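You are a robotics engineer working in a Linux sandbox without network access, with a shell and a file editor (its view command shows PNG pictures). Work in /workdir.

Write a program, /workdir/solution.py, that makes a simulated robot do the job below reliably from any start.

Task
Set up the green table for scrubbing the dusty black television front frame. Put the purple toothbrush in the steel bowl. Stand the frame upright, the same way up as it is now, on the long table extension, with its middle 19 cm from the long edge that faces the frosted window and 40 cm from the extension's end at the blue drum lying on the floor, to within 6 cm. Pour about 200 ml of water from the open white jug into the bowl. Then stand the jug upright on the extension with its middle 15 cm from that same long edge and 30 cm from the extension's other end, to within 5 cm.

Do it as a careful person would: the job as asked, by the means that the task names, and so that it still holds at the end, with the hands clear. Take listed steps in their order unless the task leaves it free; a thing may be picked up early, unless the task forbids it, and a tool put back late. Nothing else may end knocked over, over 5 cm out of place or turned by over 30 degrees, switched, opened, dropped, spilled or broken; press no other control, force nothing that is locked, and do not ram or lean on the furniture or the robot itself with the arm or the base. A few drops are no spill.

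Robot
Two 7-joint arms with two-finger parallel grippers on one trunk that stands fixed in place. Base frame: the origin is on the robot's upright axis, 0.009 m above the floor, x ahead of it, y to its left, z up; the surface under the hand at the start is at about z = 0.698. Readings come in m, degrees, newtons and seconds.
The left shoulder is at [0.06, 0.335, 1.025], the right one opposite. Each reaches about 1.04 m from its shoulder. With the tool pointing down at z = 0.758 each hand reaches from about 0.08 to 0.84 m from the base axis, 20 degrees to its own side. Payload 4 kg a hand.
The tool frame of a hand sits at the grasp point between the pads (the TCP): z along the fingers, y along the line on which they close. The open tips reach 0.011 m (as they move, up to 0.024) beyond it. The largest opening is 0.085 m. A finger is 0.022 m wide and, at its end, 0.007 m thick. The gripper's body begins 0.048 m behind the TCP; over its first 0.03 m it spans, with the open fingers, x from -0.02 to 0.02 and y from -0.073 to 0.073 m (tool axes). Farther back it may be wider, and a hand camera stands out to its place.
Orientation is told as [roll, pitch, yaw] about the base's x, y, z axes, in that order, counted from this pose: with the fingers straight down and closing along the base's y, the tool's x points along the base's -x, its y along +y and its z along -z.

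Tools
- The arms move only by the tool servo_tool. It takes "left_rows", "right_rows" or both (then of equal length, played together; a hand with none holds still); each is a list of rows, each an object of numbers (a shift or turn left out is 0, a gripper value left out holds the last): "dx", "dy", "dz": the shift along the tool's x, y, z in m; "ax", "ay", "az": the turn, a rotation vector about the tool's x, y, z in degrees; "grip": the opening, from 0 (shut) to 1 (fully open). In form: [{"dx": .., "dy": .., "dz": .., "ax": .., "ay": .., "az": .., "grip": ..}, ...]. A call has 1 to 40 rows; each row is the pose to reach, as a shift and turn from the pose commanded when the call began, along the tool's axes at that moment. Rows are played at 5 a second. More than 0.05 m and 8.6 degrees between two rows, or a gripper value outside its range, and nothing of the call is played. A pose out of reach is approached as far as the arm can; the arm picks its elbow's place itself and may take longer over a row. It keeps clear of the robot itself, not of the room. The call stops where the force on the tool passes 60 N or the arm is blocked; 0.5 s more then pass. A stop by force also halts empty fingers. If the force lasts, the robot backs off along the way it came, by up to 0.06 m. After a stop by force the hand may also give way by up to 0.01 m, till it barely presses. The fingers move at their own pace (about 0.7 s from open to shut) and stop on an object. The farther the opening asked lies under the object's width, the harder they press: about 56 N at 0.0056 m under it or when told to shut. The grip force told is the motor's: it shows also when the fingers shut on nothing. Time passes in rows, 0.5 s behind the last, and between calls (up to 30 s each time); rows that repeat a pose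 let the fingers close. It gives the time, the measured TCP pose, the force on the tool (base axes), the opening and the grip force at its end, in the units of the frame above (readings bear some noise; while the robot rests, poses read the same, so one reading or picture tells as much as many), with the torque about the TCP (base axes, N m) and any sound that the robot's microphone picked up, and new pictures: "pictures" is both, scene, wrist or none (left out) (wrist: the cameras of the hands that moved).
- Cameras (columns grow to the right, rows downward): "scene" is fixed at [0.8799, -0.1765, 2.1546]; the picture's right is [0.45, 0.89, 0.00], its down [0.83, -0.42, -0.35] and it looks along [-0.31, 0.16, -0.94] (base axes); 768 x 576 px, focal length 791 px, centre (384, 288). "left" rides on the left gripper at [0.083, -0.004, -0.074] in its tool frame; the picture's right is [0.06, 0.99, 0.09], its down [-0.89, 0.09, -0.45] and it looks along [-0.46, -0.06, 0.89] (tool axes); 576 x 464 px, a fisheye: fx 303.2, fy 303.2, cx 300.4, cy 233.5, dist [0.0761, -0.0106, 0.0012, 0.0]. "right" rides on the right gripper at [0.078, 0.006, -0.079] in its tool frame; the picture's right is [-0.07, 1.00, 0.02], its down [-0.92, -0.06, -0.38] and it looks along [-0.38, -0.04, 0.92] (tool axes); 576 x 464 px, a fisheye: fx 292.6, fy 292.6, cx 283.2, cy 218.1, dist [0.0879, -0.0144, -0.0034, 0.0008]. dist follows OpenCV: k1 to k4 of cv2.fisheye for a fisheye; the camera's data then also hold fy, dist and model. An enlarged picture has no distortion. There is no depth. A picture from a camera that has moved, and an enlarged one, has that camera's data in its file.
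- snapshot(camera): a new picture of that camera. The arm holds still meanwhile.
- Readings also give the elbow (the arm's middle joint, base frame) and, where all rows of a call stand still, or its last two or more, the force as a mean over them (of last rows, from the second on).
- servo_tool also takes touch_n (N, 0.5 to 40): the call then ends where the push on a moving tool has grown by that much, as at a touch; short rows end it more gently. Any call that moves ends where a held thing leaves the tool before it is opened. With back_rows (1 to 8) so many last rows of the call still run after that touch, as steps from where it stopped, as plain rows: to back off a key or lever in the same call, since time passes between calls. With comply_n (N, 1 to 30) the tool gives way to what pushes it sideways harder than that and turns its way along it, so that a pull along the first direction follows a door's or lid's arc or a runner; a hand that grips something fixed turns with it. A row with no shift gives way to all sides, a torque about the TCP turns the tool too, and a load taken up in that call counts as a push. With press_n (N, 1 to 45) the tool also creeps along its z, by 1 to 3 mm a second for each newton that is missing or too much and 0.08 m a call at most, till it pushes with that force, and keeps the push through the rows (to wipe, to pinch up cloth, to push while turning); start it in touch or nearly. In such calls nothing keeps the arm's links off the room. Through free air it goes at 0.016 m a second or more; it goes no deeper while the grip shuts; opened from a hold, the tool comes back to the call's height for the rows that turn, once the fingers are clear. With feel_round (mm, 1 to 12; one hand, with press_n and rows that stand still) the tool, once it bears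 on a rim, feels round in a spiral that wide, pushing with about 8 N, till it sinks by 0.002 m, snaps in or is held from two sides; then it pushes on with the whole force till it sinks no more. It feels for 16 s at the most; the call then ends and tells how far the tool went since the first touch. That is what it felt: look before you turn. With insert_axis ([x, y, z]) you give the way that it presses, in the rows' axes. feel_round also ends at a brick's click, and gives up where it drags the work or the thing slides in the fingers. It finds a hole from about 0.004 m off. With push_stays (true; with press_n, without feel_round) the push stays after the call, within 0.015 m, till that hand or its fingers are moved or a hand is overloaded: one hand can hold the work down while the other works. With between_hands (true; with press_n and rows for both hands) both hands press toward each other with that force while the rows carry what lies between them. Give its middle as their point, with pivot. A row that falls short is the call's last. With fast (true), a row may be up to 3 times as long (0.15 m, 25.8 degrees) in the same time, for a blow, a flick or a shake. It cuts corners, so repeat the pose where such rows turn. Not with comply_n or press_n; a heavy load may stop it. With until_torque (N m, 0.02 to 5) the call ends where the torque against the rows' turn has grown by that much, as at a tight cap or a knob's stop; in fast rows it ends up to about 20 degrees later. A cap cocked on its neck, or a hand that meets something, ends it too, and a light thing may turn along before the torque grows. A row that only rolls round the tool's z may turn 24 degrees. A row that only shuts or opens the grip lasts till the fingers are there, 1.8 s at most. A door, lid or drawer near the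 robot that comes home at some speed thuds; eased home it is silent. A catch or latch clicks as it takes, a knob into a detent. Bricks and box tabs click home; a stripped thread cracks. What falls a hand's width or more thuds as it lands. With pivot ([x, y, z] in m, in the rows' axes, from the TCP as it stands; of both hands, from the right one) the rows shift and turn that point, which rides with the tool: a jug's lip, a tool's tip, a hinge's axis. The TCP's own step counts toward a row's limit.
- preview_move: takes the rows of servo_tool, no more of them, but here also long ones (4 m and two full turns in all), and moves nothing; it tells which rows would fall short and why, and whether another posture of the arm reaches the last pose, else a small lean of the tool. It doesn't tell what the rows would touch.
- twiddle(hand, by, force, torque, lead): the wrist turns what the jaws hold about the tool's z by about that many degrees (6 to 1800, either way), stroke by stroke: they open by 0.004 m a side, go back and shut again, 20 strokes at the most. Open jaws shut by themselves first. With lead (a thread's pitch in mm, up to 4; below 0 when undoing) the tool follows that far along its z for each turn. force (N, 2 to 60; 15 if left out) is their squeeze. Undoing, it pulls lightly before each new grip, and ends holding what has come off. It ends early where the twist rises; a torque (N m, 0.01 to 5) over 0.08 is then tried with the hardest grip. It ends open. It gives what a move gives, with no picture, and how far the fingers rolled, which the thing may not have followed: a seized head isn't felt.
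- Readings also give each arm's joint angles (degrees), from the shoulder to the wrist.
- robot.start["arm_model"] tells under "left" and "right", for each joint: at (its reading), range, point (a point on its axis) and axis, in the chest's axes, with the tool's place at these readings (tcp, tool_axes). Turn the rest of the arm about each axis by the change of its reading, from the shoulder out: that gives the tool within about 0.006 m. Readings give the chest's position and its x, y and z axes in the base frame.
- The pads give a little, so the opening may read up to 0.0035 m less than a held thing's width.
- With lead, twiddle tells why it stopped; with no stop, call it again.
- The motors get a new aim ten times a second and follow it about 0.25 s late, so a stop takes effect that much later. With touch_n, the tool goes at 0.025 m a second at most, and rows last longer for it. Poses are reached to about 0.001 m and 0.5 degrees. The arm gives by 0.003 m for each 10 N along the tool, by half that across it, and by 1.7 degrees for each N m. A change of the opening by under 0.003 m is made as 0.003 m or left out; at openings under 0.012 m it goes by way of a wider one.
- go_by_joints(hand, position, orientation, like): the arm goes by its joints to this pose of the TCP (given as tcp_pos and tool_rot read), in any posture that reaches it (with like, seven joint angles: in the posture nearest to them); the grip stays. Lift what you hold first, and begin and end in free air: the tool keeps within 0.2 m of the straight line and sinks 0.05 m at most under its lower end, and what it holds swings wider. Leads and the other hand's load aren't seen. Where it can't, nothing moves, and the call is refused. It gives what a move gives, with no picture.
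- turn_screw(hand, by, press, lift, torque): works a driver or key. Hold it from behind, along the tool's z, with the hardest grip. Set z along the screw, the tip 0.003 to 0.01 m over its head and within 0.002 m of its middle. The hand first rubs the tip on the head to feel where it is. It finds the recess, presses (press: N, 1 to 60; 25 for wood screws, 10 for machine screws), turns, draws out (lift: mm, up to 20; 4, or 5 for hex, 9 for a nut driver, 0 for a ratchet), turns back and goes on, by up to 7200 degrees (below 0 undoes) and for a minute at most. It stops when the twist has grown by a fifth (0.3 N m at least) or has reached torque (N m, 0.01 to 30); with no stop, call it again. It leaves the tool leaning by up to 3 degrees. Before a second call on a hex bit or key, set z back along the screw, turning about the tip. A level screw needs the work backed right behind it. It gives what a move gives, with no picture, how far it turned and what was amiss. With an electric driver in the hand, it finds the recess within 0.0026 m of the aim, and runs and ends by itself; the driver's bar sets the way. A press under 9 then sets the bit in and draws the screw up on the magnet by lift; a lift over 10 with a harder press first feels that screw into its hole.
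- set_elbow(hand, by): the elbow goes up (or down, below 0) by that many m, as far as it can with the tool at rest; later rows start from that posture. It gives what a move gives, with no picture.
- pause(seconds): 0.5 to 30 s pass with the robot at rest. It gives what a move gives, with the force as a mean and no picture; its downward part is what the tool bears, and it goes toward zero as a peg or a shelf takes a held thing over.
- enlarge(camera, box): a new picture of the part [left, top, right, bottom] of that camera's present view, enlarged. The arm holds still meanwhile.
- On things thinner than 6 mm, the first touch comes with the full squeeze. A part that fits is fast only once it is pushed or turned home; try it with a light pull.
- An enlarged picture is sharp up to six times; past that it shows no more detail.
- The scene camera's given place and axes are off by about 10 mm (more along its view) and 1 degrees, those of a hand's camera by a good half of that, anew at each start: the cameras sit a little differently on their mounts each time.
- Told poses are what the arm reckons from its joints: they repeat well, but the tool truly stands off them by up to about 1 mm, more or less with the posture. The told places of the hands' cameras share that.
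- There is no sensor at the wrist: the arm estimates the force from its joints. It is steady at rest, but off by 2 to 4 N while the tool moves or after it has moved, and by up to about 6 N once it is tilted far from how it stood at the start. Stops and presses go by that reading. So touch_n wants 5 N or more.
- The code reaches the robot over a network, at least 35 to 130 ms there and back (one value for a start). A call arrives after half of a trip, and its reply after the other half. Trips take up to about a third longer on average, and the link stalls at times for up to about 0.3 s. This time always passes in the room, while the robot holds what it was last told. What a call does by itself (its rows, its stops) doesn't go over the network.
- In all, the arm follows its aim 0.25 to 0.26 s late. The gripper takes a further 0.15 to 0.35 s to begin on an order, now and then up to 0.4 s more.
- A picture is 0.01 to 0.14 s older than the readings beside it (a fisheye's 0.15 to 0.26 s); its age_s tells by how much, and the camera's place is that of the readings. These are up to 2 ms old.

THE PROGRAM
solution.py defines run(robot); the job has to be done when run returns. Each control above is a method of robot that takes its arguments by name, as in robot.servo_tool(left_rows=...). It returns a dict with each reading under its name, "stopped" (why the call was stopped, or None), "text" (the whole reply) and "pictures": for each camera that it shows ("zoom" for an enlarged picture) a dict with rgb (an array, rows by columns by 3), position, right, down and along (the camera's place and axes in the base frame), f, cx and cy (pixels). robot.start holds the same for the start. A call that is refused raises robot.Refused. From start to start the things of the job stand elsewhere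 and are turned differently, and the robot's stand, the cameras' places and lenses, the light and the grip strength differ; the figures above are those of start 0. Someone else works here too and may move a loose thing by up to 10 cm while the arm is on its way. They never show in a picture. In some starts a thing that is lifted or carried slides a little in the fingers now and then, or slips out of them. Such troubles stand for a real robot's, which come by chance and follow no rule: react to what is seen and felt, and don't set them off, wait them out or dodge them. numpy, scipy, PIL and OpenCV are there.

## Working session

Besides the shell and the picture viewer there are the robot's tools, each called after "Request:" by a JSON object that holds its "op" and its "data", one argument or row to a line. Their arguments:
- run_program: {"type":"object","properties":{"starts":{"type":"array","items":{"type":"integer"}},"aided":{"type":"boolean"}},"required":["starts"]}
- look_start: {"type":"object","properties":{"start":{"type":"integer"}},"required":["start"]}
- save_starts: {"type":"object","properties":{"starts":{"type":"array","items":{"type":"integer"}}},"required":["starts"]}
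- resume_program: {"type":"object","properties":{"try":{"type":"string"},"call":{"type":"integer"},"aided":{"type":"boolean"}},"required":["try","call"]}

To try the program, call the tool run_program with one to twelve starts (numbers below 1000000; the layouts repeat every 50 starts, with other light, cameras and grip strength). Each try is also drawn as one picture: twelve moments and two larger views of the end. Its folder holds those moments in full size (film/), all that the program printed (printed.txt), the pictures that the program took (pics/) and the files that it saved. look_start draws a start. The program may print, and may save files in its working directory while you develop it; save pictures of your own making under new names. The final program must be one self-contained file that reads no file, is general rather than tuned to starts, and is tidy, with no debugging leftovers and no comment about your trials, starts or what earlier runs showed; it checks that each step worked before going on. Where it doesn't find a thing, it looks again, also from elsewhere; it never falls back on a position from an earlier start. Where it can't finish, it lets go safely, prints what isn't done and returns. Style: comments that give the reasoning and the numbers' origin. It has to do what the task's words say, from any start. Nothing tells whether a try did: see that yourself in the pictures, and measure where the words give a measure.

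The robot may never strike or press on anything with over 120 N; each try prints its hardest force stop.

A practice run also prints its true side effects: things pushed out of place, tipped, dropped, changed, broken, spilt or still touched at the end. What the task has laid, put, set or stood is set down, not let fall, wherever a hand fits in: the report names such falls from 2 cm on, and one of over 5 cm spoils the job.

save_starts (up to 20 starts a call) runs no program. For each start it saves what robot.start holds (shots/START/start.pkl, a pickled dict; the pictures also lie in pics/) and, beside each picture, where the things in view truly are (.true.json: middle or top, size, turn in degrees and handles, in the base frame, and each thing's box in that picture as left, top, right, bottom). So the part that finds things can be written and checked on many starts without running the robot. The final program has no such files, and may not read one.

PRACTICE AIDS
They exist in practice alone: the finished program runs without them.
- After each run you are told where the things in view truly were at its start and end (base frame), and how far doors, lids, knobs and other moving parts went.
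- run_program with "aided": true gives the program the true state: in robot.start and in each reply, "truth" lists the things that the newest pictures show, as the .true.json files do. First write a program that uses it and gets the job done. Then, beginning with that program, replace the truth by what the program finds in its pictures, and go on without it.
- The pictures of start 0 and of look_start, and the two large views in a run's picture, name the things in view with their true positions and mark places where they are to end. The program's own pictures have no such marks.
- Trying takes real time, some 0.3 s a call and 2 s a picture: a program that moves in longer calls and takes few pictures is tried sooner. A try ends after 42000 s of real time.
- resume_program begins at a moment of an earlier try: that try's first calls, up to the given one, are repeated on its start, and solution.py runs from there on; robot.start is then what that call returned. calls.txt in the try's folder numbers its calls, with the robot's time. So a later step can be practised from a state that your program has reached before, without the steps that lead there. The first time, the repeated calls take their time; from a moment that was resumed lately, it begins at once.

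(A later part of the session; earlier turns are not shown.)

```bash
cd /workdir && sed -n 1,420p solution.py
```

```text
"""Set up the green table for scrubbing the television frame.

The hand cameras first picture the table from several sides. That gives its height, the errors
of the cameras' mounts and the extension's edges, from which the two places are measured. The
things are found by fitting their outlines to the pictures, the toothbrush by its colour.

Then the toothbrush is laid in the bowl and the frame is carried to its place by its top bar.
The jug is turned by its neck until its handle is at hand, tilted by the handle while the
falling load tells how much has run out, and stood in its place.

Each thing is looked at again just before it is taken, and each step is checked in new pictures
and done again if need be.
"""

import itertools

import cv2
import numpy as np
from scipy.optimize import least_squares, minimize
from scipy.sparse.csgraph import dijkstra
from scipy.spatial import ConvexHull
from scipy.spatial.transform import Rotation

# --------------------------------------------------------------------------------------
# Geometry. Lengths are metres, angles degrees; a pose is (position, rotation matrix).
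# --------------------------------------------------------------------------------------

X, Y, Z = np.eye(3)
FINGERS_DOWN = np.diag([-1.0, 1.0, -1.0])  # the tool's axes when it reads [0, 0, 0]


class Trouble(Exception):
    """Something is not as the step needs it."""


def unit(v):
    return np.asarray(v, float) / np.linalg.norm(v)


def flat(v):
    """The level part of a vector."""
    return np.asarray(v, float) * [1, 1, 0]


def turn(axis, degrees):
    return Rotation.from_rotvec(unit(axis) * np.radians(degrees)).as_matrix()


def heading(yaw):
    return turn(Z, yaw) @ X


def yaw_of(v):
    return float(np.degrees(np.arctan2(v[1], v[0])))


def wrap(degrees):
    return (degrees + 180) % 360 - 180


def tool_axes(fingers, closing):
    """The tool's rotation from the way its fingers point and the line they close on."""
    z = unit(fingers)
    x = unit(np.cross(closing, z))
    return np.column_stack([x, np.cross(z, x), z])


def shifted(pose, by):
    return pose[0] + by, pose[1]


def backed(pose, by):
    """The pose drawn back along its own fingers."""
    return shifted(pose, -by * pose[1][:, 2])


def compose(a, b):
    return a[0] + a[1] @ b[0], a[1] @ b[1]


def inverse(pose):
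    return -pose[1].T @ pose[0], pose[1].T


def between(poses, step, angle):
    """Poses along straight lines through the given ones, without the first."""
    out = []
    for (p0, r0), (p1, r1) in zip(poses, poses[1:]):
        spin = Rotation.from_matrix(r1 @ r0.T).as_rotvec()
        n = max(1, np.linalg.norm(p1 - p0) / step, np.degrees(np.linalg.norm(spin)) / angle)
        for t in np.linspace(0, 1, int(np.ceil(n)) + 1)[1:]:
            out.append((p0 + t * (p1 - p0), Rotation.from_rotvec(t * spin).as_matrix() @ r0))
    return out


def circle(radius, z, n=48):
    a = np.arange(n) * 2 * np.pi / n
    return np.column_stack([radius * np.cos(a), radius * np.sin(a), np.full(n, z)])


def box(xs, ys, zs):
    return np.array(list(itertools.product(xs, ys, zs)), float)


# --------------------------------------------------------------------------------------
# Pictures
# --------------------------------------------------------------------------------------


class View:
    """A picture together with the place of its camera."""

    def __init__(self, picture, camera, readings):
        self.camera = camera
        self.rgb = np.asarray(picture["rgb"], np.float32)
        self.focal = np.array([picture["f"], picture.get("fy", picture["f"])])
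        # The told centre counts from the picture's edge, arrays from the first pixel's middle.
        self.centre = np.array([picture["cx"], picture["cy"]]) - 0.5
        self.fisheye = picture["dist"] if picture.get("model") == "fisheye" else None
        self.told = (np.array(picture["position"], float),
                     np.column_stack([picture["right"], picture["down"], picture["along"]]))
        self.readings = readings
        self.fields = {}
        self.table_colour, self.things = None, {}  # known once the table is surveyed
        base = np.zeros(3), np.eye(3)
        self.carrier = base if camera == "scene" else tool_pose(readings, camera)
        self.correct(np.zeros(6))
        self.hide_fingers()

    def correct(self, error):
        """Allow for the mount's error: a shift and a turn in the axes of what carries it."""
        carrier = self.carrier[1]
        self.position = self.told[0] + carrier @ error[:3]
        self.axes = Rotation.from_rotvec(carrier @ error[3:]).as_matrix() @ self.told[1]

    def hide_fingers(self):
        """Leave out the hand's own fingers and body (the gripper's told sizes, 3 mm wider)."""
        self.free = np.ones(self.rgb.shape[:2], np.float32)
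        if self.camera == "scene":
            return
        half = self.readings[self.camera + "_gripper_width"] / 2
        for side in (-1, 1):
            tip = box((-0.014, 0.014), side * (half + np.array([-0.003, 0.01])),
                      [tip_reach(2 * half) + 0.003])
            root = box((-0.016, 0.016), side * (half + np.array([-0.003, 0.02])),
                       [tip_reach(2 * half) - 0.04])
            body = box((-0.023, 0.023), (0, side * 0.076), (-0.08, -0.062))
            for part in (np.vstack([tip, root]), np.vstack([root, body])):
                self.hide(part @ self.carrier[1].T + self.carrier[0])

    def hide(self, corners):
        """Leave out the pixels that a convex solid covers."""
        a, b = np.triu_indices(len(corners), 1)
        points = np.vstack([corners, (corners[a] + corners[b]) / 2])
        points = points[(points - self.position) @ self.axes[:, 2] > 0.01]
        if len(points) > 2:
            cv2.fillConvexPoly(self.free, cv2.convexHull(self.pixels(points).astype(np.int32)), 0)

    def hide_balls(self, centres, radii):
        for centre, radius in zip(centres, radii):
            depth = (centre - self.position) @ self.axes[:, 2]
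            if depth > radius:
                across = tool_axes(centre - self.position, self.axes[:, 1])
                self.hide(centre + circle(radius, 0, 12) @ across.T)

    def _stretch(self, angle):
        return np.polyval([*self.fisheye[::-1], 1], angle * angle)

    def pixels(self, points):
        q = (points - self.position) @ self.axes
        if self.fisheye is None:
            scale = 1 / np.maximum(q[..., 2], 1e-3)
        else:
            off = np.hypot(q[..., 0], q[..., 1]) + 1e-12
            angle = np.minimum(np.arctan2(off, q[..., 2]), 1.5)
            scale = angle * self._stretch(angle) / off
        return q[..., :2] * scale[..., None] * self.focal + self.centre

    def on_plane(self, pixels, z):
        """Where the pixels' rays meet the level plane at height z."""
        q = (pixels - self.centre) / self.focal
        if self.fisheye is not None:
            off = np.linalg.norm(q, axis=-1) + 1e-12
            angle = off
            for _ in range(10):
                angle = off / self._stretch(angle)
            q = q * (np.tan(angle) / off)[..., None]
        rays = q @ self.axes[:, :2].T + self.axes[:, 2]
        return self.position + rays * ((z - self.position[2]) / rays[..., 2])[..., None]

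    def at(self, points, image=None):
        """The picture's (or another image's) values where it shows the points."""
        return sample(self.rgb if image is None else image, self.pixels(points))

    def sees(self, points):
        return self.at(points, self.free) > 0.99


def sample(image, pixels):
    """Interpolated values at pixels of shape (n, 2) or (n, m, 2); zero outside the image."""
    shape = pixels.shape[:-1] + image.shape[2:]
    if not pixels.size:
        return np.zeros(shape)
    grid = pixels.reshape(len(pixels), -1, 2).astype(np.float32)
    return cv2.remap(image, grid, None, cv2.INTER_LINEAR).reshape(shape)


def blur(image, sigma):
    return cv2.GaussianBlur(np.asarray(image, np.float32), (0, 0), sigma)


def level_grid(xs, ys, z, step):
    """Points of a level plane: rows run along x, columns along y."""
    x, y = np.meshgrid(np.arange(*xs, step), np.arange(*ys, step), indexing="ij")
    return np.stack([x, y, np.full_like(x, z)], -1)


def tints(rgb, table_colour):
    """Lightness, redness and blueness against the table top, as logarithms.

    Taking the table as the reference cancels each camera's brightness and colour cast.
    """
    r, g, b = np.moveaxis(np.log((rgb + 4) / (table_colour + 4)), -1, 0)
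    return (r + g + b) / 3, r - g, b - g


def is_table(rgb, table_colour):
    light, red, blue = tints(rgb, table_colour)
    return (light > -0.35) & (np.abs(red) < 0.065) & (np.abs(blue) < 0.08)


def tip_reach(opening):
    """How far the fingertips stand beyond the TCP: they swing from 0.024 shut to 0.011 open."""
    return 0.024 - 0.013 * (opening / 0.085) ** 2


def tool_pose(readings, side):
    spin = Rotation.from_euler("xyz", readings[side + "_tool_rot"], degrees=True).as_matrix()
    return np.array(readings[side + "_tcp_pos"], float), spin @ FINGERS_DOWN


# --------------------------------------------------------------------------------------
# The table: its colour, its height and the extension's edges
# --------------------------------------------------------------------------------------

WORK_X, WORK_Y = (0.1, 1.1), (-0.95, 0.85)  # all that the arms can reach ahead of the trunk


def is_glare(rgb):
    """Where a picture is over-exposed it runs into white and has no true colour left."""
    return rgb.max(-1) > 250


def table_colours(views, z):
    """Each camera's colour for the table top, which fills most of the room under the hands."""
    grid = level_grid((0.35, 0.55), (-0.5, 0.5), z, 0.005)
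    seen = {}
    for view in views:
        rgb = view.at(grid)
        seen.setdefault(view.camera, []).append(rgb[view.sees(grid) & ~is_glare(rgb)])
    return {camera: np.median(np.vstack(rgb), 0) for camera, rgb in seen.items()}


def mottle(view, grid, colour):
    """The top's stains and scratches as if seen from above, and where they can be seen."""
    rgb = view.at(grid)
    good = (is_table(blur(rgb, 2), colour) & view.sees(grid)).astype(np.uint8)
    good = cv2.erode(cv2.dilate(good, np.ones((3, 3))), np.ones((9, 9))).astype(np.float32)
    light = tints(rgb, colour)[0] * good
    fine = blur(light, 1.2) / (blur(good, 1.2) + 1e-3) - blur(light, 5) / (blur(good, 5) + 1e-3)
    return np.clip(fine, -0.03, 0.03) * good, good


def common_spots(views, z, colours, reach):
    """Pixels at which pairs of views show the same 10 cm patch of the table top."""
    step, half = 0.002, 24
    grid = level_grid(WORK_X, WORK_Y, z, step)
    maps = [mottle(view, grid, colours[view.camera]) for view in views]
    far = half + int(reach / step)
    spots = []
    for i, j in itertools.combinations(range(len(views)), 2):
        both = cv2.blur(maps[i][1] * maps[j][1], (2 * half, 2 * half))
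        pairs = []
        for r, c in itertools.product(range(far, grid.shape[0] - far, half),
                                      range(far, grid.shape[1] - far, half)):
            if both[r, c] < 0.75:
                continue
            fit = cv2.matchTemplate(maps[j][0][r - far:r + far, c - far:c + far],
                                    maps[i][0][r - half:r + half, c - half:c + half],
                                    cv2.TM_CCOEFF_NORMED)
            _, best, _, (dc, dr) = cv2.minMaxLoc(fit)
            if best > 0.55:  # unrelated patches of this size correlate up to about 0.35
                shift = step * np.array([dr + half - far, dc + half - far, 0])
                pairs.append((grid[r, c], grid[r, c] + shift))
        if pairs:
            a, b = np.swapaxes(pairs, 0, 1)
            spots.append((views[i], views[i].pixels(a), views[j], views[j].pixels(b)))
    return spots


def calibrate(views, z, colours):
    """The table's height and the cameras' mount errors that make all views agree on the top."""
    cameras = sorted(colours)
    # The told uncertainty per axis: 10 mm and 1 degree, a good half of it on the hands.
    spread = np.concatenate([np.repeat([0.007, 0.012], 3) * (1 if c == "scene" else 0.55)
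                             for c in cameras])

    def apply(x):
        errors = dict(zip(cameras, x[1:].reshape(-1, 6)))
        for view in views:
            view.correct(errors[view.camera])
        return errors

    def misfit(x, spots):
        apply(x)
        gaps = [(a.on_plane(pa, x[0]) - b.on_plane(pb, x[0]))[:, :2].ravel()
                for a, pa, b, pb in spots]
        return np.concatenate([*gaps, 0.001 * x[1:] / spread])

    x = np.r_[z, np.zeros(len(spread))]
    for reach in (0.07, 0.012):
        spots = common_spots(views, x[0], colours, reach)
        if sum(len(spot[1]) for spot in spots) < 40:
            raise Trouble("the pictures of the table top don't match")
        x = least_squares(misfit, x, args=(spots,), loss="soft_l1", f_scale=0.001, x_scale=0.01).x
        errors = apply(x)
    return x[0], errors


class Extension:
    """The long table extension, measured from its edge at the window and from its two ends.

    The robot stands at the extension's free long edge with the frosted window at its back,
    so the edge that faces the window is the one nearest to the robot.
    """

    def __init__(self, views, z, colours):
        step = 0.004
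        grid = level_grid(WORK_X, WORK_Y, z, step)
        seen, votes, blue = np.zeros((3, *grid.shape[:2]))
        for view in views:
            rgb, sees = blur(view.at(grid), 0.7), view.sees(grid)
            seen += sees
            # No other surface here runs out of range in green, so such glare speaks for the top.
            glare = is_glare(rgb) & (rgb[..., 1] > 235)
            votes += sees * np.select([glare, is_table(rgb, colours[view.camera])], [0.5, 1], -1)
            blue += sees & (rgb[..., 2] > 1.8 * rgb[..., 0] + 20)
        # What stands on the top hides other parts of it in each view; a majority sees past it.
        top = ((votes > 0) & (seen > 1)).astype(np.uint8)
        top = cv2.morphologyEx(top, cv2.MORPH_OPEN, np.ones((11, 11)))
        patches = cv2.connectedComponents(top)[1]
        top = (patches > 0) & (np.bincount(patches.ravel())[patches] * step ** 2 > 0.05)

        columns = np.flatnonzero(top.sum(0) * step > 0.2)
        if len(columns) * step < 0.5:
            raise Trouble("too little of the table extension is seen")
        edge = grid[top[:, columns].argmax(0), columns]
        line = least_squares(lambda k: np.polyval(k, edge[:, 1]) - edge[:, 0],
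                             [0, np.median(edge[:, 0])], loss="cauchy", f_scale=step).x
        self.along = unit([line[0], 1, 0])
        self.across = np.cross(self.along, Z)
        self.origin = np.array([line[1] - step / 2, 0, z])

        depth, run = self.depth(grid), (grid - self.origin) @ self.along
        strips = [run[top & (abs(depth - d) < step)] for d in np.arange(0.04, 0.26, 0.02)]
        ends = [(strip.min(), strip.max()) for strip in strips if strip.size]
        self.ends = np.median(ends, 0)
        drum = [np.sum((blue > 0.5 * seen) & beyond)
                for beyond in (run < self.ends[0], run > self.ends[1])]
        self.drum_end = int(np.argmax(drum))
        # Away from the drum the extension stands out beyond the main table: its width shows.
        free_end = abs(run - self.ends[1 - self.drum_end]) < 0.15
        self.width = np.percentile(depth[top & free_end], 99)
        # Its ends are straight, and whatever its size it is 3.46 times as long as it is wide.
        ragged = np.median(abs(ends - self.ends), 0).max() > 0.01
        if ragged or abs(np.ptp(self.ends) / self.width - 3.46) > 0.15:
            raise Trouble("the table extension's edges aren't found")

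    def depth(self, points):
        """How far the points lie from the window's edge."""
        return (points - self.origin) @ self.across

    def spot(self, from_edge, from_end, drum_end):
        """The point so far from the window's edge and from the drum's end (or the other one)."""
        end = self.drum_end if drum_end else 1 - self.drum_end
        run = self.ends[end] + (-from_end if end else from_end)
        return self.origin + from_edge * self.across + run * self.along


# --------------------------------------------------------------------------------------
# The things: outline models, and their fit to the edges in the pictures
# --------------------------------------------------------------------------------------


class Shape:
    """Convex parts, and rings that show as lines, about the middle of a thing's foot."""

    round = False

    def __init__(self, name, parts, rings=()):
        self.name, self.rings = name, rings
        self.hulls = [ConvexHull(part) for part in parts]
        # Planes that touch the edges and corners keep the distance true next to those.
        bevels = np.array([unit(v) for v in box(*[(-1, 0, 1)] * 3) if v.any()])
        self.planes = []
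        for hull in self.hulls:
            touching = np.c_[bevels, -(hull.points @ bevels.T).max(0)]
            self.planes.append(np.unique(np.vstack([hull.equations, touching]).round(7), axis=0))
        self.corners = np.vstack(parts)
        faces = np.vstack([hull.points[hull.simplices] for hull in self.hulls])
        skin = along_lines(faces.reshape(-1, 3), np.roll(faces, 1, 1).reshape(-1, 3), 0.01)[0]
        skin = np.vstack([self.corners, skin])
        self.skin = skin[np.unique((skin / 0.025).round(), axis=0, return_index=True)[1]]

    def distance(self, points):
        """How far the points lie outside."""
        return np.min([(points @ p[:, :3].T + p[:, 3]).max(-1) for p in self.planes], 0)

    def hides(self, points, eye, but=None):
        """Which of the points lie behind a part, as seen from the eye."""
```

```bash
cd /workdir && sed -n 420,1000p solution.py
```

```text
        """Which of the points lie behind a part, as seen from the eye."""
        hidden = np.zeros(len(points), bool)
        for k, planes in enumerate(self.planes):
            if k != but:
                rate = (eye - points) @ planes[:, :3].T
                cut = (0.0005 - points @ planes[:, :3].T - planes[:, 3]) / (rate + 1e-12)
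                enters = np.where(rate < 0, cut, 0).max(1, initial=0)
                hidden |= enters <= np.where(rate > 0, cut, 1).min(1, initial=1)
        return hidden

    def lines(self, eye, spacing):
        """The rings and each part's silhouette from the eye, as points and directions."""
        for ring in self.rings:
            yield along_lines(ring, np.roll(ring, 1, 0), spacing)
        for k, hull in enumerate(self.hulls):
            facing = hull.equations @ np.r_[eye, 1] > 0
            face, corner = np.nonzero(facing[:, None] & ~facing[hull.neighbors])
            ends = [hull.points[hull.simplices[face, (corner + i) % 3]] for i in (1, 2)]
            points, tangents = along_lines(*ends, spacing)
            seen = ~self.hides(points, eye, but=k)
            yield points[seen], tangents[seen]


class Basin(Shape):
    """Steel mirrors the table, so its side has no outline to rely on. What shows is the rim's
    inner edge, and through that the edge of the flat bottom."""

    round = True

    def lines(self, eye, spacing):
        for ring in self.rings:
            points, tangents = along_lines(ring, np.roll(ring, 1, 0), spacing)
            rays = (eye - points) / (eye - points)[:, 2:]
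            at_rim = points + rays * (RIM_Z - points[:, 2:])
            seen = np.linalg.norm(flat(at_rim), axis=1) < WALL_RADIUS + 0.001
            yield points[seen], tangents[seen]


def along_lines(starts, ends, spacing):
    """Evenly spaced points on a set of line segments, and the segments' directions there."""
    lengths = np.linalg.norm(ends - starts, axis=1)
    total = np.cumsum(lengths)
    at = np.arange(spacing / 2, lengths.sum(), spacing)
    i = np.searchsorted(total, at)
    tangents = (ends - starts)[i] / lengths[i, None]
    return ends[i] - tangents * (total[i] - at)[:, None], tangents


def jug_section(z, x_max=0.085, inset=0.0):
    """The jug's level section: 170 by 116 mm with corners of radius 26 mm."""
    corner = circle(0.026 - inset, z, 16) @ turn(Z, 11.25)
    section = corner + np.sign(corner) * [0.059, 0.032, 0]
    section[:, 0] = np.minimum(section[:, 0], x_max)
    return section


def rod(a, b, radius):
    ring = circle(radius, 0, 12) @ tool_axes(np.subtract(b, a), Y).T
    return np.vstack([ring + a, ring + b])


# The proportions are measured in calibrated pictures; each thing's size is fitted anew.
# Jug: x points to the handle, which stands in a notch of the body; the neck is in the middle.
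HANDLE_X, HANDLE_WIDTH, MOUTH_Z, MOUTH_RADIUS = 0.068, 0.023, 0.254, 0.021
JUG = Shape("jug", [
    np.vstack([jug_section(0, inset=0.008), jug_section(0.012), jug_section(0.118),
               jug_section(0.125, inset=0.005)]),
    np.vstack([jug_section(0.11, 0.024), jug_section(0.194, 0.024),
               jug_section(0.206, 0.024, 0.006), circle(0.024, 0.239, 16)]),
    rod((0, 0, 0.235), (0, 0, MOUTH_Z), MOUTH_RADIUS),
    rod((HANDLE_X, 0, 0.12), (HANDLE_X, 0, 0.206), HANDLE_WIDTH / 2),
    rod((0.064, 0, 0.211), (0.02, 0, 0.224), HANDLE_WIDTH / 2),
], rings=[circle(MOUTH_RADIUS, MOUTH_Z, 24)])

# Frame: x runs along its width, y to its face; it stands on a plate that reaches backward.
BAR_Y, BAR_Z = (0.061, 0.082), (0.296, 0.329)
FRAME = Shape("television frame", [
    box((-0.219, 0.219), BAR_Y, BAR_Z),
    box((-0.22, -0.134), (0.055, 0.078), (0.003, 0.32)),
    box((0.134, 0.22), (0.055, 0.078), (0.003, 0.32)),
    box((-0.2, 0.2), (0.045, 0.081), (0.003, 0.075)),
    np.vstack([box((-0.145, 0.145), [-0.082], (0, 0.004)),
               box((-0.169, 0.169), [0.06], (0, 0.004))]),
])

# Bowl: the radii of its flat bottom, of the wall's upper edge and of the rolled rim.
BOTTOM_RADIUS, WALL_RADIUS, RIM_RADIUS, BOTTOM_Z, RIM_Z = 0.043, 0.092, 0.1, 0.002, 0.09
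BOWL = Basin("bowl", [
    np.vstack([circle(0.05, 0, 24), circle(0.082, 0.036, 24), circle(RIM_RADIUS, RIM_Z, 24)]),
], rings=[circle(WALL_RADIUS, RIM_Z), circle(BOTTOM_RADIUS, BOTTOM_Z)])

# Toothbrush: x points to its head.
BRUSH_LENGTH = 0.186
BRUSH = Shape("toothbrush", [
    box((-BRUSH_LENGTH / 2, BRUSH_LENGTH / 2), (-0.006, 0.006), (0, 0.015)),
])


class Thing:
    """A shape at a pose and in a size."""

    def __init__(self, shape, pose, scale=1.0):
        self.shape, self.pose, self.scale = shape, pose, scale
        self.foot = pose[0]
        self.yaw = wrap(yaw_of(pose[1][:, 1]) - 90)  # things are only tilted about their y

    @property
    def tilt(self):
        return np.degrees(np.arccos(np.clip(self.pose[1][2, 2], -1, 1)))

    def at(self, pose):
        return Thing(self.shape, pose, self.scale)

    def point(self, own):
        """From the shape's own measures to the base frame."""
        return self.foot + self.scale * np.asarray(own) @ self.pose[1].T

    def own(self, points):
        return (points - self.foot) @ self.pose[1] / self.scale

    def distance(self, points):
        return self.scale * self.shape.distance(self.own(points))

    def apart(self, other):
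        """How far any corner lies from where it is in another sighting."""
        return np.linalg.norm(self.point(self.shape.corners) -
                              self.at(other.pose).point(self.shape.corners), axis=1).max()

    def outline(self, view, spacing, behind=()):
        """The outline in own measures, as far as it shows from behind other things, and its
        direction in the picture as a doubled angle."""
        own, tangents = map(np.vstack, zip(*self.shape.lines(self.own(view.position), spacing)))
        for other in behind:
            seen = ~other.shape.hides(other.own(self.point(own)), other.own(view.position))
            own, tangents = own[seen], tangents[seen]
        run = view.pixels(self.point(own + 0.001 * tangents)) - view.pixels(self.point(own))
        angle = 2 * np.arctan2(run[:, 0], -run[:, 1])
        return own, np.column_stack([np.cos(angle), np.sin(angle)])


def edge_field(view, sigma):
    """The edges' directions as doubled angles, so that light-dark and dark-light count alike.

    Dividing by the contrast nearby lets the faint edge of white on pale green count nearly
    as much as black on green. Clutter runs in all directions and so sums to nothing.
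    """
    sigma = 2 ** (np.round(2 * np.log2(max(sigma, 1))) / 2)
    if sigma not in view.fields:
        light, red, blue = tints(blur(view.rgb, sigma) + 40, np.ones(3))
        layers = np.dstack([light, 2 * red, blue]).astype(np.float32)
        gy, gx = np.gradient(layers * sigma, axis=(0, 1))
        xx, yy, xy = (gx * gx).sum(2), (gy * gy).sum(2), (gx * gy).sum(2)
        strength = np.sqrt(xx + yy) + 1e-9
        nearby = cv2.dilate(strength, np.ones((int(2 * sigma) * 2 + 1,) * 2))
        weight = 1 / (strength * (blur(nearby, sigma) + 0.012))  # 0.012: a step of 3 percent
        view.fields[sigma] = np.dstack([(xx - yy) * weight, 2 * xy * weight]).astype(np.float32)
    return view.fields[sigma] * view.free[..., None]


def field_for(view, thing, width):
    """The edge field blurred to a width in metres at the thing's distance."""
    middle = thing.point(thing.shape.corners.mean(0))
    return edge_field(view, width * view.focal[0] / np.linalg.norm(middle - view.position))


def scan(thing, views, reach, step, yaws):
    """The best upright poses within a square round the thing's foot, as (score, thing)."""
    offsets = level_grid((-reach, reach + 1e-6), (-reach, reach + 1e-6), 0, step).reshape(-1, 1, 3)
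    fields = [field_for(view, thing, 0.4 * step) for view in views]
    found = []
    for yaw in [0] if thing.shape.round else yaws:
        turned = thing.at((thing.foot, turn(Z, yaw)))
        score = 0
        for view, field in zip(views, fields):
            own, directions = turned.outline(view, 0.012)
            score += np.einsum("ijk,jk->i", view.at(turned.point(own) + offsets, field), directions)
        best = np.argmax(score)
        found.append((score[best], turned.at(shifted(turned.pose, offsets[best, 0]))))
    return found


def refine(thing, views, vary, count, widths=(0.004, 0.0015, 0.0007)):
    """Fit by `count` parameters, of which vary(thing, x) makes a changed thing.

    A parameter's unit is about a metre at the outline. Gives the thing and its match: the
    mean agreement of the outline in view with the edges, 0 for chance and 1 at the most.
    """
    others = [other for other in views[0].things.values() if other.shape is not thing.shape]
    for width in widths:
        lines = [(view, field_for(view, thing, width), *thing.outline(view, 0.004, others))
                 for view in views]

        def cost(x):
            moved = vary(thing, x)
            return -sum(np.vdot(view.at(moved.point(own), field), directions)
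                        for view, field, own, directions in lines)

        simplex = 1.5 * width * np.vstack([np.zeros(count), np.eye(count)])
        fit = minimize(cost, simplex[0], method="Nelder-Mead",
                       options={"initial_simplex": simplex, "xatol": width / 10, "fatol": 1})
        thing = vary(thing, fit.x)
    in_view = sum(view.sees(thing.point(own)).sum() for view, _, own, _ in lines)
    # Less than one outline's length in view proves little.
    return thing, -fit.fun / max(in_view, len(thing.outline(views[-1], 0.004)[0]))


def standing(thing, x):
    """The thing slid over the table, scaled and (unless it is round) turned."""
    yaw = thing.yaw + (0 if thing.shape.round else np.degrees(x[3] / 0.1))
    scale = np.clip(thing.scale + x[2] / 0.2, 0.85, 1.15)
    return Thing(thing.shape, (thing.foot + [x[0], x[1], 0], turn(Z, yaw)), scale)


def best_of(candidates, count):
    return [thing for _, thing in sorted(candidates, key=lambda c: -c[0])[:count]]


def settle(candidates, views):
    """The best of the scanned poses after a close fit, and its match."""
    fits = [refine(thing, views, standing, 3 if thing.shape.round else 4)
            for thing in best_of(candidates, 3)]
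    return max(fits, key=lambda fit: fit[1])


def find_anywhere(shape, views, z, scale):
    """Search all of the table that the arms reach: roughly in tiles, then the best six closely."""
    rough = []
    for foot in level_grid((0.33, 0.9), (-0.63, 0.64), z, 0.18).reshape(-1, 3):
        tile = scan(Thing(shape, (foot, np.eye(3)), scale), views, 0.09, 0.018, range(0, 360, 15))
        rough.append(max(tile, key=lambda c: c[0]))
    return settle([c for thing in best_of(rough, 6)
                   for c in scan(thing, views, 0.04, 0.008, np.arange(0, 360, 7.5))], views)


def find_near(thing, views):
    """Search round the last known place, a little farther than someone may have moved it."""
    return settle(scan(thing, views, 0.12, 0.008, thing.yaw + np.arange(-45, 46, 7.5)), views)


def purple(view, grid):
    """Red and blue both well over green and about alike; the rags are far redder."""
    _, red, blue = tints(view.at(grid), view.table_colour)
    return (red > 0.16) & (blue > 0.2) & (blue > 0.75 * red) & (blue < 2.2 * red) & view.sees(grid)


def find_brush(view, z):
    """The toothbrush lying on the table: a slim purple streak that is in view as a whole."""
    grid = level_grid(WORK_X, WORK_Y, z + 0.005, 0.0015)  # through its handle's middle
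    mask = cv2.morphologyEx(purple(view, grid).astype(np.uint8), cv2.MORPH_CLOSE, np.ones((3, 3)))
    hidden = cv2.dilate((~view.sees(grid)).astype(np.uint8), np.ones((5, 5))) > 0
    _, labels, stats, _ = cv2.connectedComponentsWithStats(mask)
    for label in 1 + np.argsort(-stats[1:, cv2.CC_STAT_AREA])[:8]:
        points = grid[labels == label]
        way = np.linalg.svd(points - points.mean(0), full_matrices=False)[2][0]
        run = (points - points.mean(0)) @ way
        slim = np.std(points @ np.cross(way, Z)) < 0.007
        if slim and 0.15 < np.ptp(run) < 0.22 and not hidden[labels == label].any():
            # The bristles make the head the darker end.
            ends = run.min(), run.max()
            shade = [view.at(points[abs(run - end) < 0.025]).mean() for end in ends]
            middle = flat(points.mean(0) + way * np.mean(ends)) + z * Z
            yaw = yaw_of(way if shade[1] < shade[0] else -way)
            return Thing(BRUSH, (middle, turn(Z, yaw)), np.ptp(run) / BRUSH_LENGTH)
    return None


# --------------------------------------------------------------------------------------
# The arms
# --------------------------------------------------------------------------------------

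FULL_OPENING, MOST_ROWS = 0.085, 40
ARM_BALLS, WRIST_BALLS = 10, 3  # so many of the balls that cover an arm come before its hand's
LEAST_MARGIN = 3  # degrees; at a joint limit the servo swings the elbow and the tool strays
# Postures with the elbow up and the hand half a metre over the table: ahead, and swung aside.
AHEAD = np.array([0.0, 19, 0, 55, 0, 106, 0])
ASIDE = np.array([-40.0, 15, 0, 57, 0, 103, 0])
# From these the camera looks along the extension, down on it, and over it at the main table.
LOOKOUTS = np.array([[10, 19, 0, 58, 0, 103, 90], AHEAD, [15, -15, 0, 115, 0, 25, 0]])
# From above a jug's tilt hardly shows, so the left hand turns from aside to watch the pour.
WATCHING = ASIDE + [0, 0, 0, 0, -44, 3, -30]


class Chain:
    """An arm's kinematics from the told model. All methods take many postures at once."""

    def __init__(self, start, side):
        model = start["arm_model"][side]
        chest = np.array(start["chest position"]), np.array(start["chest axes"]).T
        self.reference = np.array(model["at"])
        self.low, self.high = np.array(model["range"]).T
        self.points = np.array(model["point"]) @ chest[1].T + chest[0]
        self.axes = np.array([unit(chest[1] @ axis) for axis in model["axis"]])
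        self.crosses = np.cross(np.eye(3), self.axes[:, None])
        tcp, axes = compose(chest, (np.array(model["tcp"]), np.array(model["tool_axes"]).T))
        self.tool = tcp, tool_axes(axes[:, 2], axes[:, 1])

    def forward(self, postures):
        """The tool's places and rotations, and a point on and the way of each joint's axis."""
        angles = np.radians(postures - self.reference).T[..., None, None]
        spin, shift = np.tile(np.eye(3), (len(postures), 1, 1)), 0
        points, axes = [], []
        for angle, point, axis, cross in zip(angles, self.points, self.axes, self.crosses):
            points.append(spin @ point + shift)
            axes.append(spin @ axis)
            spin = spin + spin @ (np.sin(angle) * cross + (1 - np.cos(angle)) * (cross @ cross))
            shift = points[-1] - spin @ point
        tcp = spin @ self.tool[0] + shift
        return tcp, spin @ self.tool[1], np.stack(points, 1), np.stack(axes, 1)

    def solve(self, postures, pose, steps):
        """Reach the pose with the least joint motion, as the servo does; drop what can't."""
        for step in range(steps + 1):
            if not len(postures):
                return postures, np.zeros(0, bool)
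            tcp, spin, points, axes = self.forward(postures)
            off = Rotation.from_matrix(pose[1] @ spin.transpose(0, 2, 1)).as_rotvec()
            miss = np.hstack([pose[0] - tcp, 0.3 * off])  # 0.3 m: from the wrist to the TCP
            if step == steps:
                return postures, np.linalg.norm(miss, axis=1) < 0.001
            rates = np.concatenate([np.cross(axes, tcp[:, None] - points), 0.3 * axes], 2)
            square = rates.transpose(0, 2, 1) @ rates + 1e-4 * np.eye(6)
            change = np.degrees(rates @ np.linalg.solve(square, miss[..., None]))[..., 0]
            change /= np.maximum(1, np.abs(change).max(1, keepdims=True) / 30)
            postures = np.clip(postures + change, self.low, self.high)

    def postures_for(self, pose):
        """A spread of the postures that reach the pose."""
        seeds = np.random.default_rng(0).uniform([-110, 10, -110, 30, -170, -110, -170],
                                                 [110, 100, 110, 130, 170, 110, 170], (60, 7))
        postures, reached = self.solve(seeds, pose, 16)
        return postures[reached]

    def follow(self, postures, poses):
        """The postures at each pose, for those first postures that get through all of them."""
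        track = np.zeros((0, *postures.shape))
        for pose in poses:
            postures, reached = self.solve(postures, pose, 3)
            reached &= self.margin(postures) > LEAST_MARGIN
            track = np.vstack([track, postures[None]])[:, reached]
            postures = track[-1]
        return track

    def margin(self, postures):
        """Degrees to the nearest joint limit, or to where the servo's choice gets erratic:
        a straight elbow, and shoulder or wrist axes in line."""
        limits = np.minimum(postures - self.low, self.high - postures).min(1)
        return np.min([limits, postures[:, 3] - 15, *(5 + abs(postures[:, [1, 5]])).T], 0)

    def balls(self, postures, opening):
        """Centres and radii of balls that cover the arm; the last four are the fingers."""
        tcp, spin, joints, _ = self.forward(postures)
        shoulder, elbow, wrist = (joints[:, [i]] for i in (1, 3, 5))
        shares = np.linspace(0.2, 1, 5)[:, None]
        hand = [(0, 0, z, 0.05) for z in (-0.25, -0.2, -0.15)]
        hand += [(0, 0, -0.105, 0.043), (0.085, 0, -0.097, 0.03)]  # the palm and the camera
        for y, z, radius in ((0.042 + 0.12 * opening, -0.068, 0.022),
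                             (opening / 2 + 0.018, -0.032, 0.016),
                             (opening / 2 + 0.002, 0.005, 0.012)):
            hand += [(0, y, z, radius), (0, -y, z, radius)]
        hand = np.array(hand)
        centres = np.concatenate([shoulder + shares * (elbow - shoulder),
                                  elbow + shares * (wrist - elbow),
                                  tcp[:, None] + hand[:, :3] @ spin.transpose(0, 2, 1)], 1)
        return centres, np.r_[np.full(ARM_BALLS, 0.065), hand[:, 3]]


class Arm:
    """Moves one arm and keeps the readings, which both arms share, up to date."""

    def __init__(self, robot, side, readings):
        self.robot, self.side, self.readings = robot, side, readings
        self.chain = Chain(robot.start, side)

    def read(self, name):
        return np.array(self.readings[f"{self.side}_{name}"], float)

    @property
    def pose(self):
        return tool_pose(self.readings, self.side)

    @property
    def posture(self):
        return self.read("joint angles")

    @property
    def opening(self):
        return float(self.read("gripper_width"))

    def balls(self):
        centres, radii = self.chain.balls(self.posture[None], self.opening)
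        return centres[0], radii

    def call(self, control, **arguments):
        try:
            reply = getattr(self.robot, control)(**arguments)
        except self.robot.Refused as refusal:
            raise Trouble(f"the {self.side} arm's move was refused: {refusal}") from None
        self.readings.update(reply)
        return reply["stopped"]

    def play(self, poses, **options):
        """One servo call through the poses; tells why it stopped, if it did.

        Rows count from the measured pose, so the sag under a load is made up for.
        """
        rows = []
        for pose in poses:
            shift, spin = compose(inverse(self.pose), pose)
            values = np.r_[shift, Rotation.from_matrix(spin).as_rotvec(degrees=True)]
            rows.append(dict(zip(("dx", "dy", "dz", "ax", "ay", "az"), values.tolist())))
        return self.call("servo_tool", **{self.side + "_rows": rows}, **options)

    def move(self, *poses, step=0.035, angle=6.0, **options):
        """Go along straight lines through the poses; any stop on the way is trouble."""
        rows = between([self.pose, *poses], step, angle)
        per_call = min(MOST_ROWS, int(170 / angle))  # a rotation vector tells less than half a turn
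        for first in range(0, len(rows), per_call):
            stopped = self.play(rows[first:first + per_call], **options)
            if stopped:
                raise Trouble(f"the {self.side} arm stopped: {stopped}")
        if np.linalg.norm(self.pose[0] - rows[-1][0]) > 0.01:
            raise Trouble(f"the {self.side} arm fell short")

    def feel_down(self, depth):
        """Sink until something bears the hand, and tell whether it did.

        7 N is over the force's error in motion. A stop takes 0.25 s: 2 mm more at this pace.
        """
        rows = between([self.pose, shifted(self.pose, -depth * Z)], 0.0016, 1)
        return any(self.play(rows[first:first + MOST_ROWS], touch_n=7)
                   for first in range(0, len(rows), MOST_ROWS))

    def grip(self, opening):
        row = {"grip": float(np.clip(opening / FULL_OPENING, 0, 1))}
        self.call("servo_tool", **{self.side + "_rows": [row] * 3})

    def swing(self, posture):
        """Go by the joints to the posture, in hops too short for the robot to pick a way."""
        hops = int(np.ceil(np.abs(posture - self.posture).max() / 45))
        for hop in np.linspace(self.posture, posture, hops + 1)[1:]:
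            tcp, spin = (a[0] for a in self.chain.forward(hop[None])[:2])
            angles = Rotation.from_matrix(spin @ FINGERS_DOWN).as_euler("xyz", degrees=True)
            stopped = self.call("go_by_joints", hand=self.side, position=tcp.tolist(),
                                orientation=angles.tolist(), like=hop.tolist())
            if stopped:
                raise Trouble(f"the {self.side} arm stopped: {stopped}")


# --------------------------------------------------------------------------------------
# The workplace: what is known of it, and ways through it
# --------------------------------------------------------------------------------------

GOOD_MATCH = 0.29  # an outline in its true place matches 0.35 or more, clutter 0.25 at most


def shortage(room, ample):
    """A cost that is nil where there is ample room and endless where there is none."""
    return np.where(room > 0, np.maximum(ample / np.maximum(room, 1e-9) - 1, 0), np.inf)


class Bench:
    """The robot at its table, and the things on it as they were last seen."""

    def __init__(self, robot):
        self.robot = robot
        self.readings = dict(robot.start)
        self.arms = [Arm(robot, side, self.readings) for side in ("left", "right")]
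        self.left, self.right = self.arms
        self.z = 0.7  # the told height of the top, which is only a first guess
        self.extension = None
        self.errors, self.colours, self.things = {}, {}, {}
        self.latest = []
        self.shoulder_turns = itertools.cycle((0, 20, -10, 10))
        self.hold = None
        self.poured = 0.0

    # Looking

    def view(self, camera):
        picture = self.robot.snapshot(camera=camera)["pictures"][camera]
        view = View(picture, camera, dict(self.readings))
        if self.extension:
            self.adopt(view)
            view.hide_fingers()
        for arm in self.arms:
            centres, radii = arm.balls()
            view.hide_balls(centres[:ARM_BALLS] if arm.side == camera else centres, radii)
        return view

    def adopt(self, view):
        view.correct(self.errors[view.camera])
        view.table_colour, view.things = self.colours[view.camera], self.things

    def views(self):
        """What the three cameras show; new pictures are only taken after a move."""
        if not self.latest or self.latest[0].readings["clock"] != self.readings["clock"]:
            self.latest = [self.view(camera) for camera in ("left", "right", "scene")]
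        return self.latest

    def tour(self):
        """Views from each hand at the lookouts, and from above once both arms are aside.
        Each tour has the shoulders turned otherwise than the one before."""
        views, shoulder_turn = [], next(self.shoulder_turns)
        for arm in self.arms:
            for posture in LOOKOUTS + shoulder_turn * np.eye(7)[0]:
                self.travel(arm, posture)
                views.append(self.view(arm.side))
            self.travel(arm, ASIDE)
        return views + [self.view("scene")]

    def survey(self):
        """Picture the table from several sides; measure it, the cameras and the things."""
        views = [self.view(arm.side) for arm in self.arms]
        for arm in self.arms:
            # First up, to 10 cm over the frame's top, and inward to stay well within reach.
            inward = unit(flat(arm.chain.points[0] - arm.pose[0]))
            arm.move(shifted(arm.pose, max(0, 1.17 - arm.pose[0][2]) * (Z + inward / 2)))
        views += self.tour()
        self.colours = table_colours(views, self.z)
        self.z, self.errors = calibrate(views, self.z, self.colours)
        self.extension = Extension(views, self.z, self.colours)
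        for view in views:
            self.adopt(view)
        for shape, camera in ((FRAME, "left"), (BOWL, "right"), (JUG, "right"), (BRUSH, "right")):
            self.spot(shape, [view for view in views[2:] if view.camera in (camera, "scene")])

    def is_surveyed(self):
        """The table is measured, and all that stands tall enough to be run into is found."""
        return all(shape in self.things for shape in (FRAME, BOWL, JUG))

    def spot(self, shape, views, anywhere=False):
        """Note where the views show the thing, and tell whether they do."""
        if shape is BRUSH:
            found = [(np.linalg.norm(brush.foot - view.position), brush)
                     for view in views if (brush := find_brush(view, self.z))]
            thing = min(found, key=lambda f: f[0])[1] if found else None
        else:
            if anywhere or shape not in self.things:
                thing, match = find_anywhere(shape, views, self.z, 1.0)
            else:
                thing, match = find_near(self.things[shape], views)
            thing = thing if match > GOOD_MATCH else None
        if thing:
            self.things[shape] = thing
        return bool(thing)

    def find(self, shape):
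        """Where the thing is now. If it isn't seen at once, look again from other places."""
        if self.spot(shape, self.views()):
            return self.things[shape]
        for _ in range(2):
            if self.spot(shape, self.tour(), anywhere=True):
                return self.things[shape]
        raise Trouble(f"the {shape.name} isn't found")

    def is_still_there(self, shape, within):
        """Whether the thing is seen, and so near to where it was."""
        before = self.things[shape]
        return self.spot(shape, self.views()) and self.things[shape].apart(before) < within

    def moved(self, shapes):
        """Look for the things again, and tell how far the one that moved the most has."""
        before = [self.things[shape] for shape in shapes if shape in self.things]
        return max((self.things[thing.shape].apart(thing) for thing in before
                    if self.spot(thing.shape, self.views())), default=0)

    # Planning

    def upright(self, foot, yaw, height=0.0):
        """The pose of a thing that stands on the table, or hangs so high over it."""
        return flat(foot) + (self.z + height) * Z, turn(Z, yaw)

    def gaps(self, arm, postures, opening, without=None):
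        """For each posture, the arm's distance from the things, the robot and the table.

        With a thing left out the hand is at work, and its height is the step's own affair.
        """
        centres, radii = arm.chain.balls(postures, opening)
        x, y, z = np.moveaxis(centres, -1, 0)
        # Until the table is surveyed, anything as tall as the frame may stand anywhere on it.
        table = np.maximum(z - self.z - (0 if self.is_surveyed() else 0.38), 0.25 - x)
```

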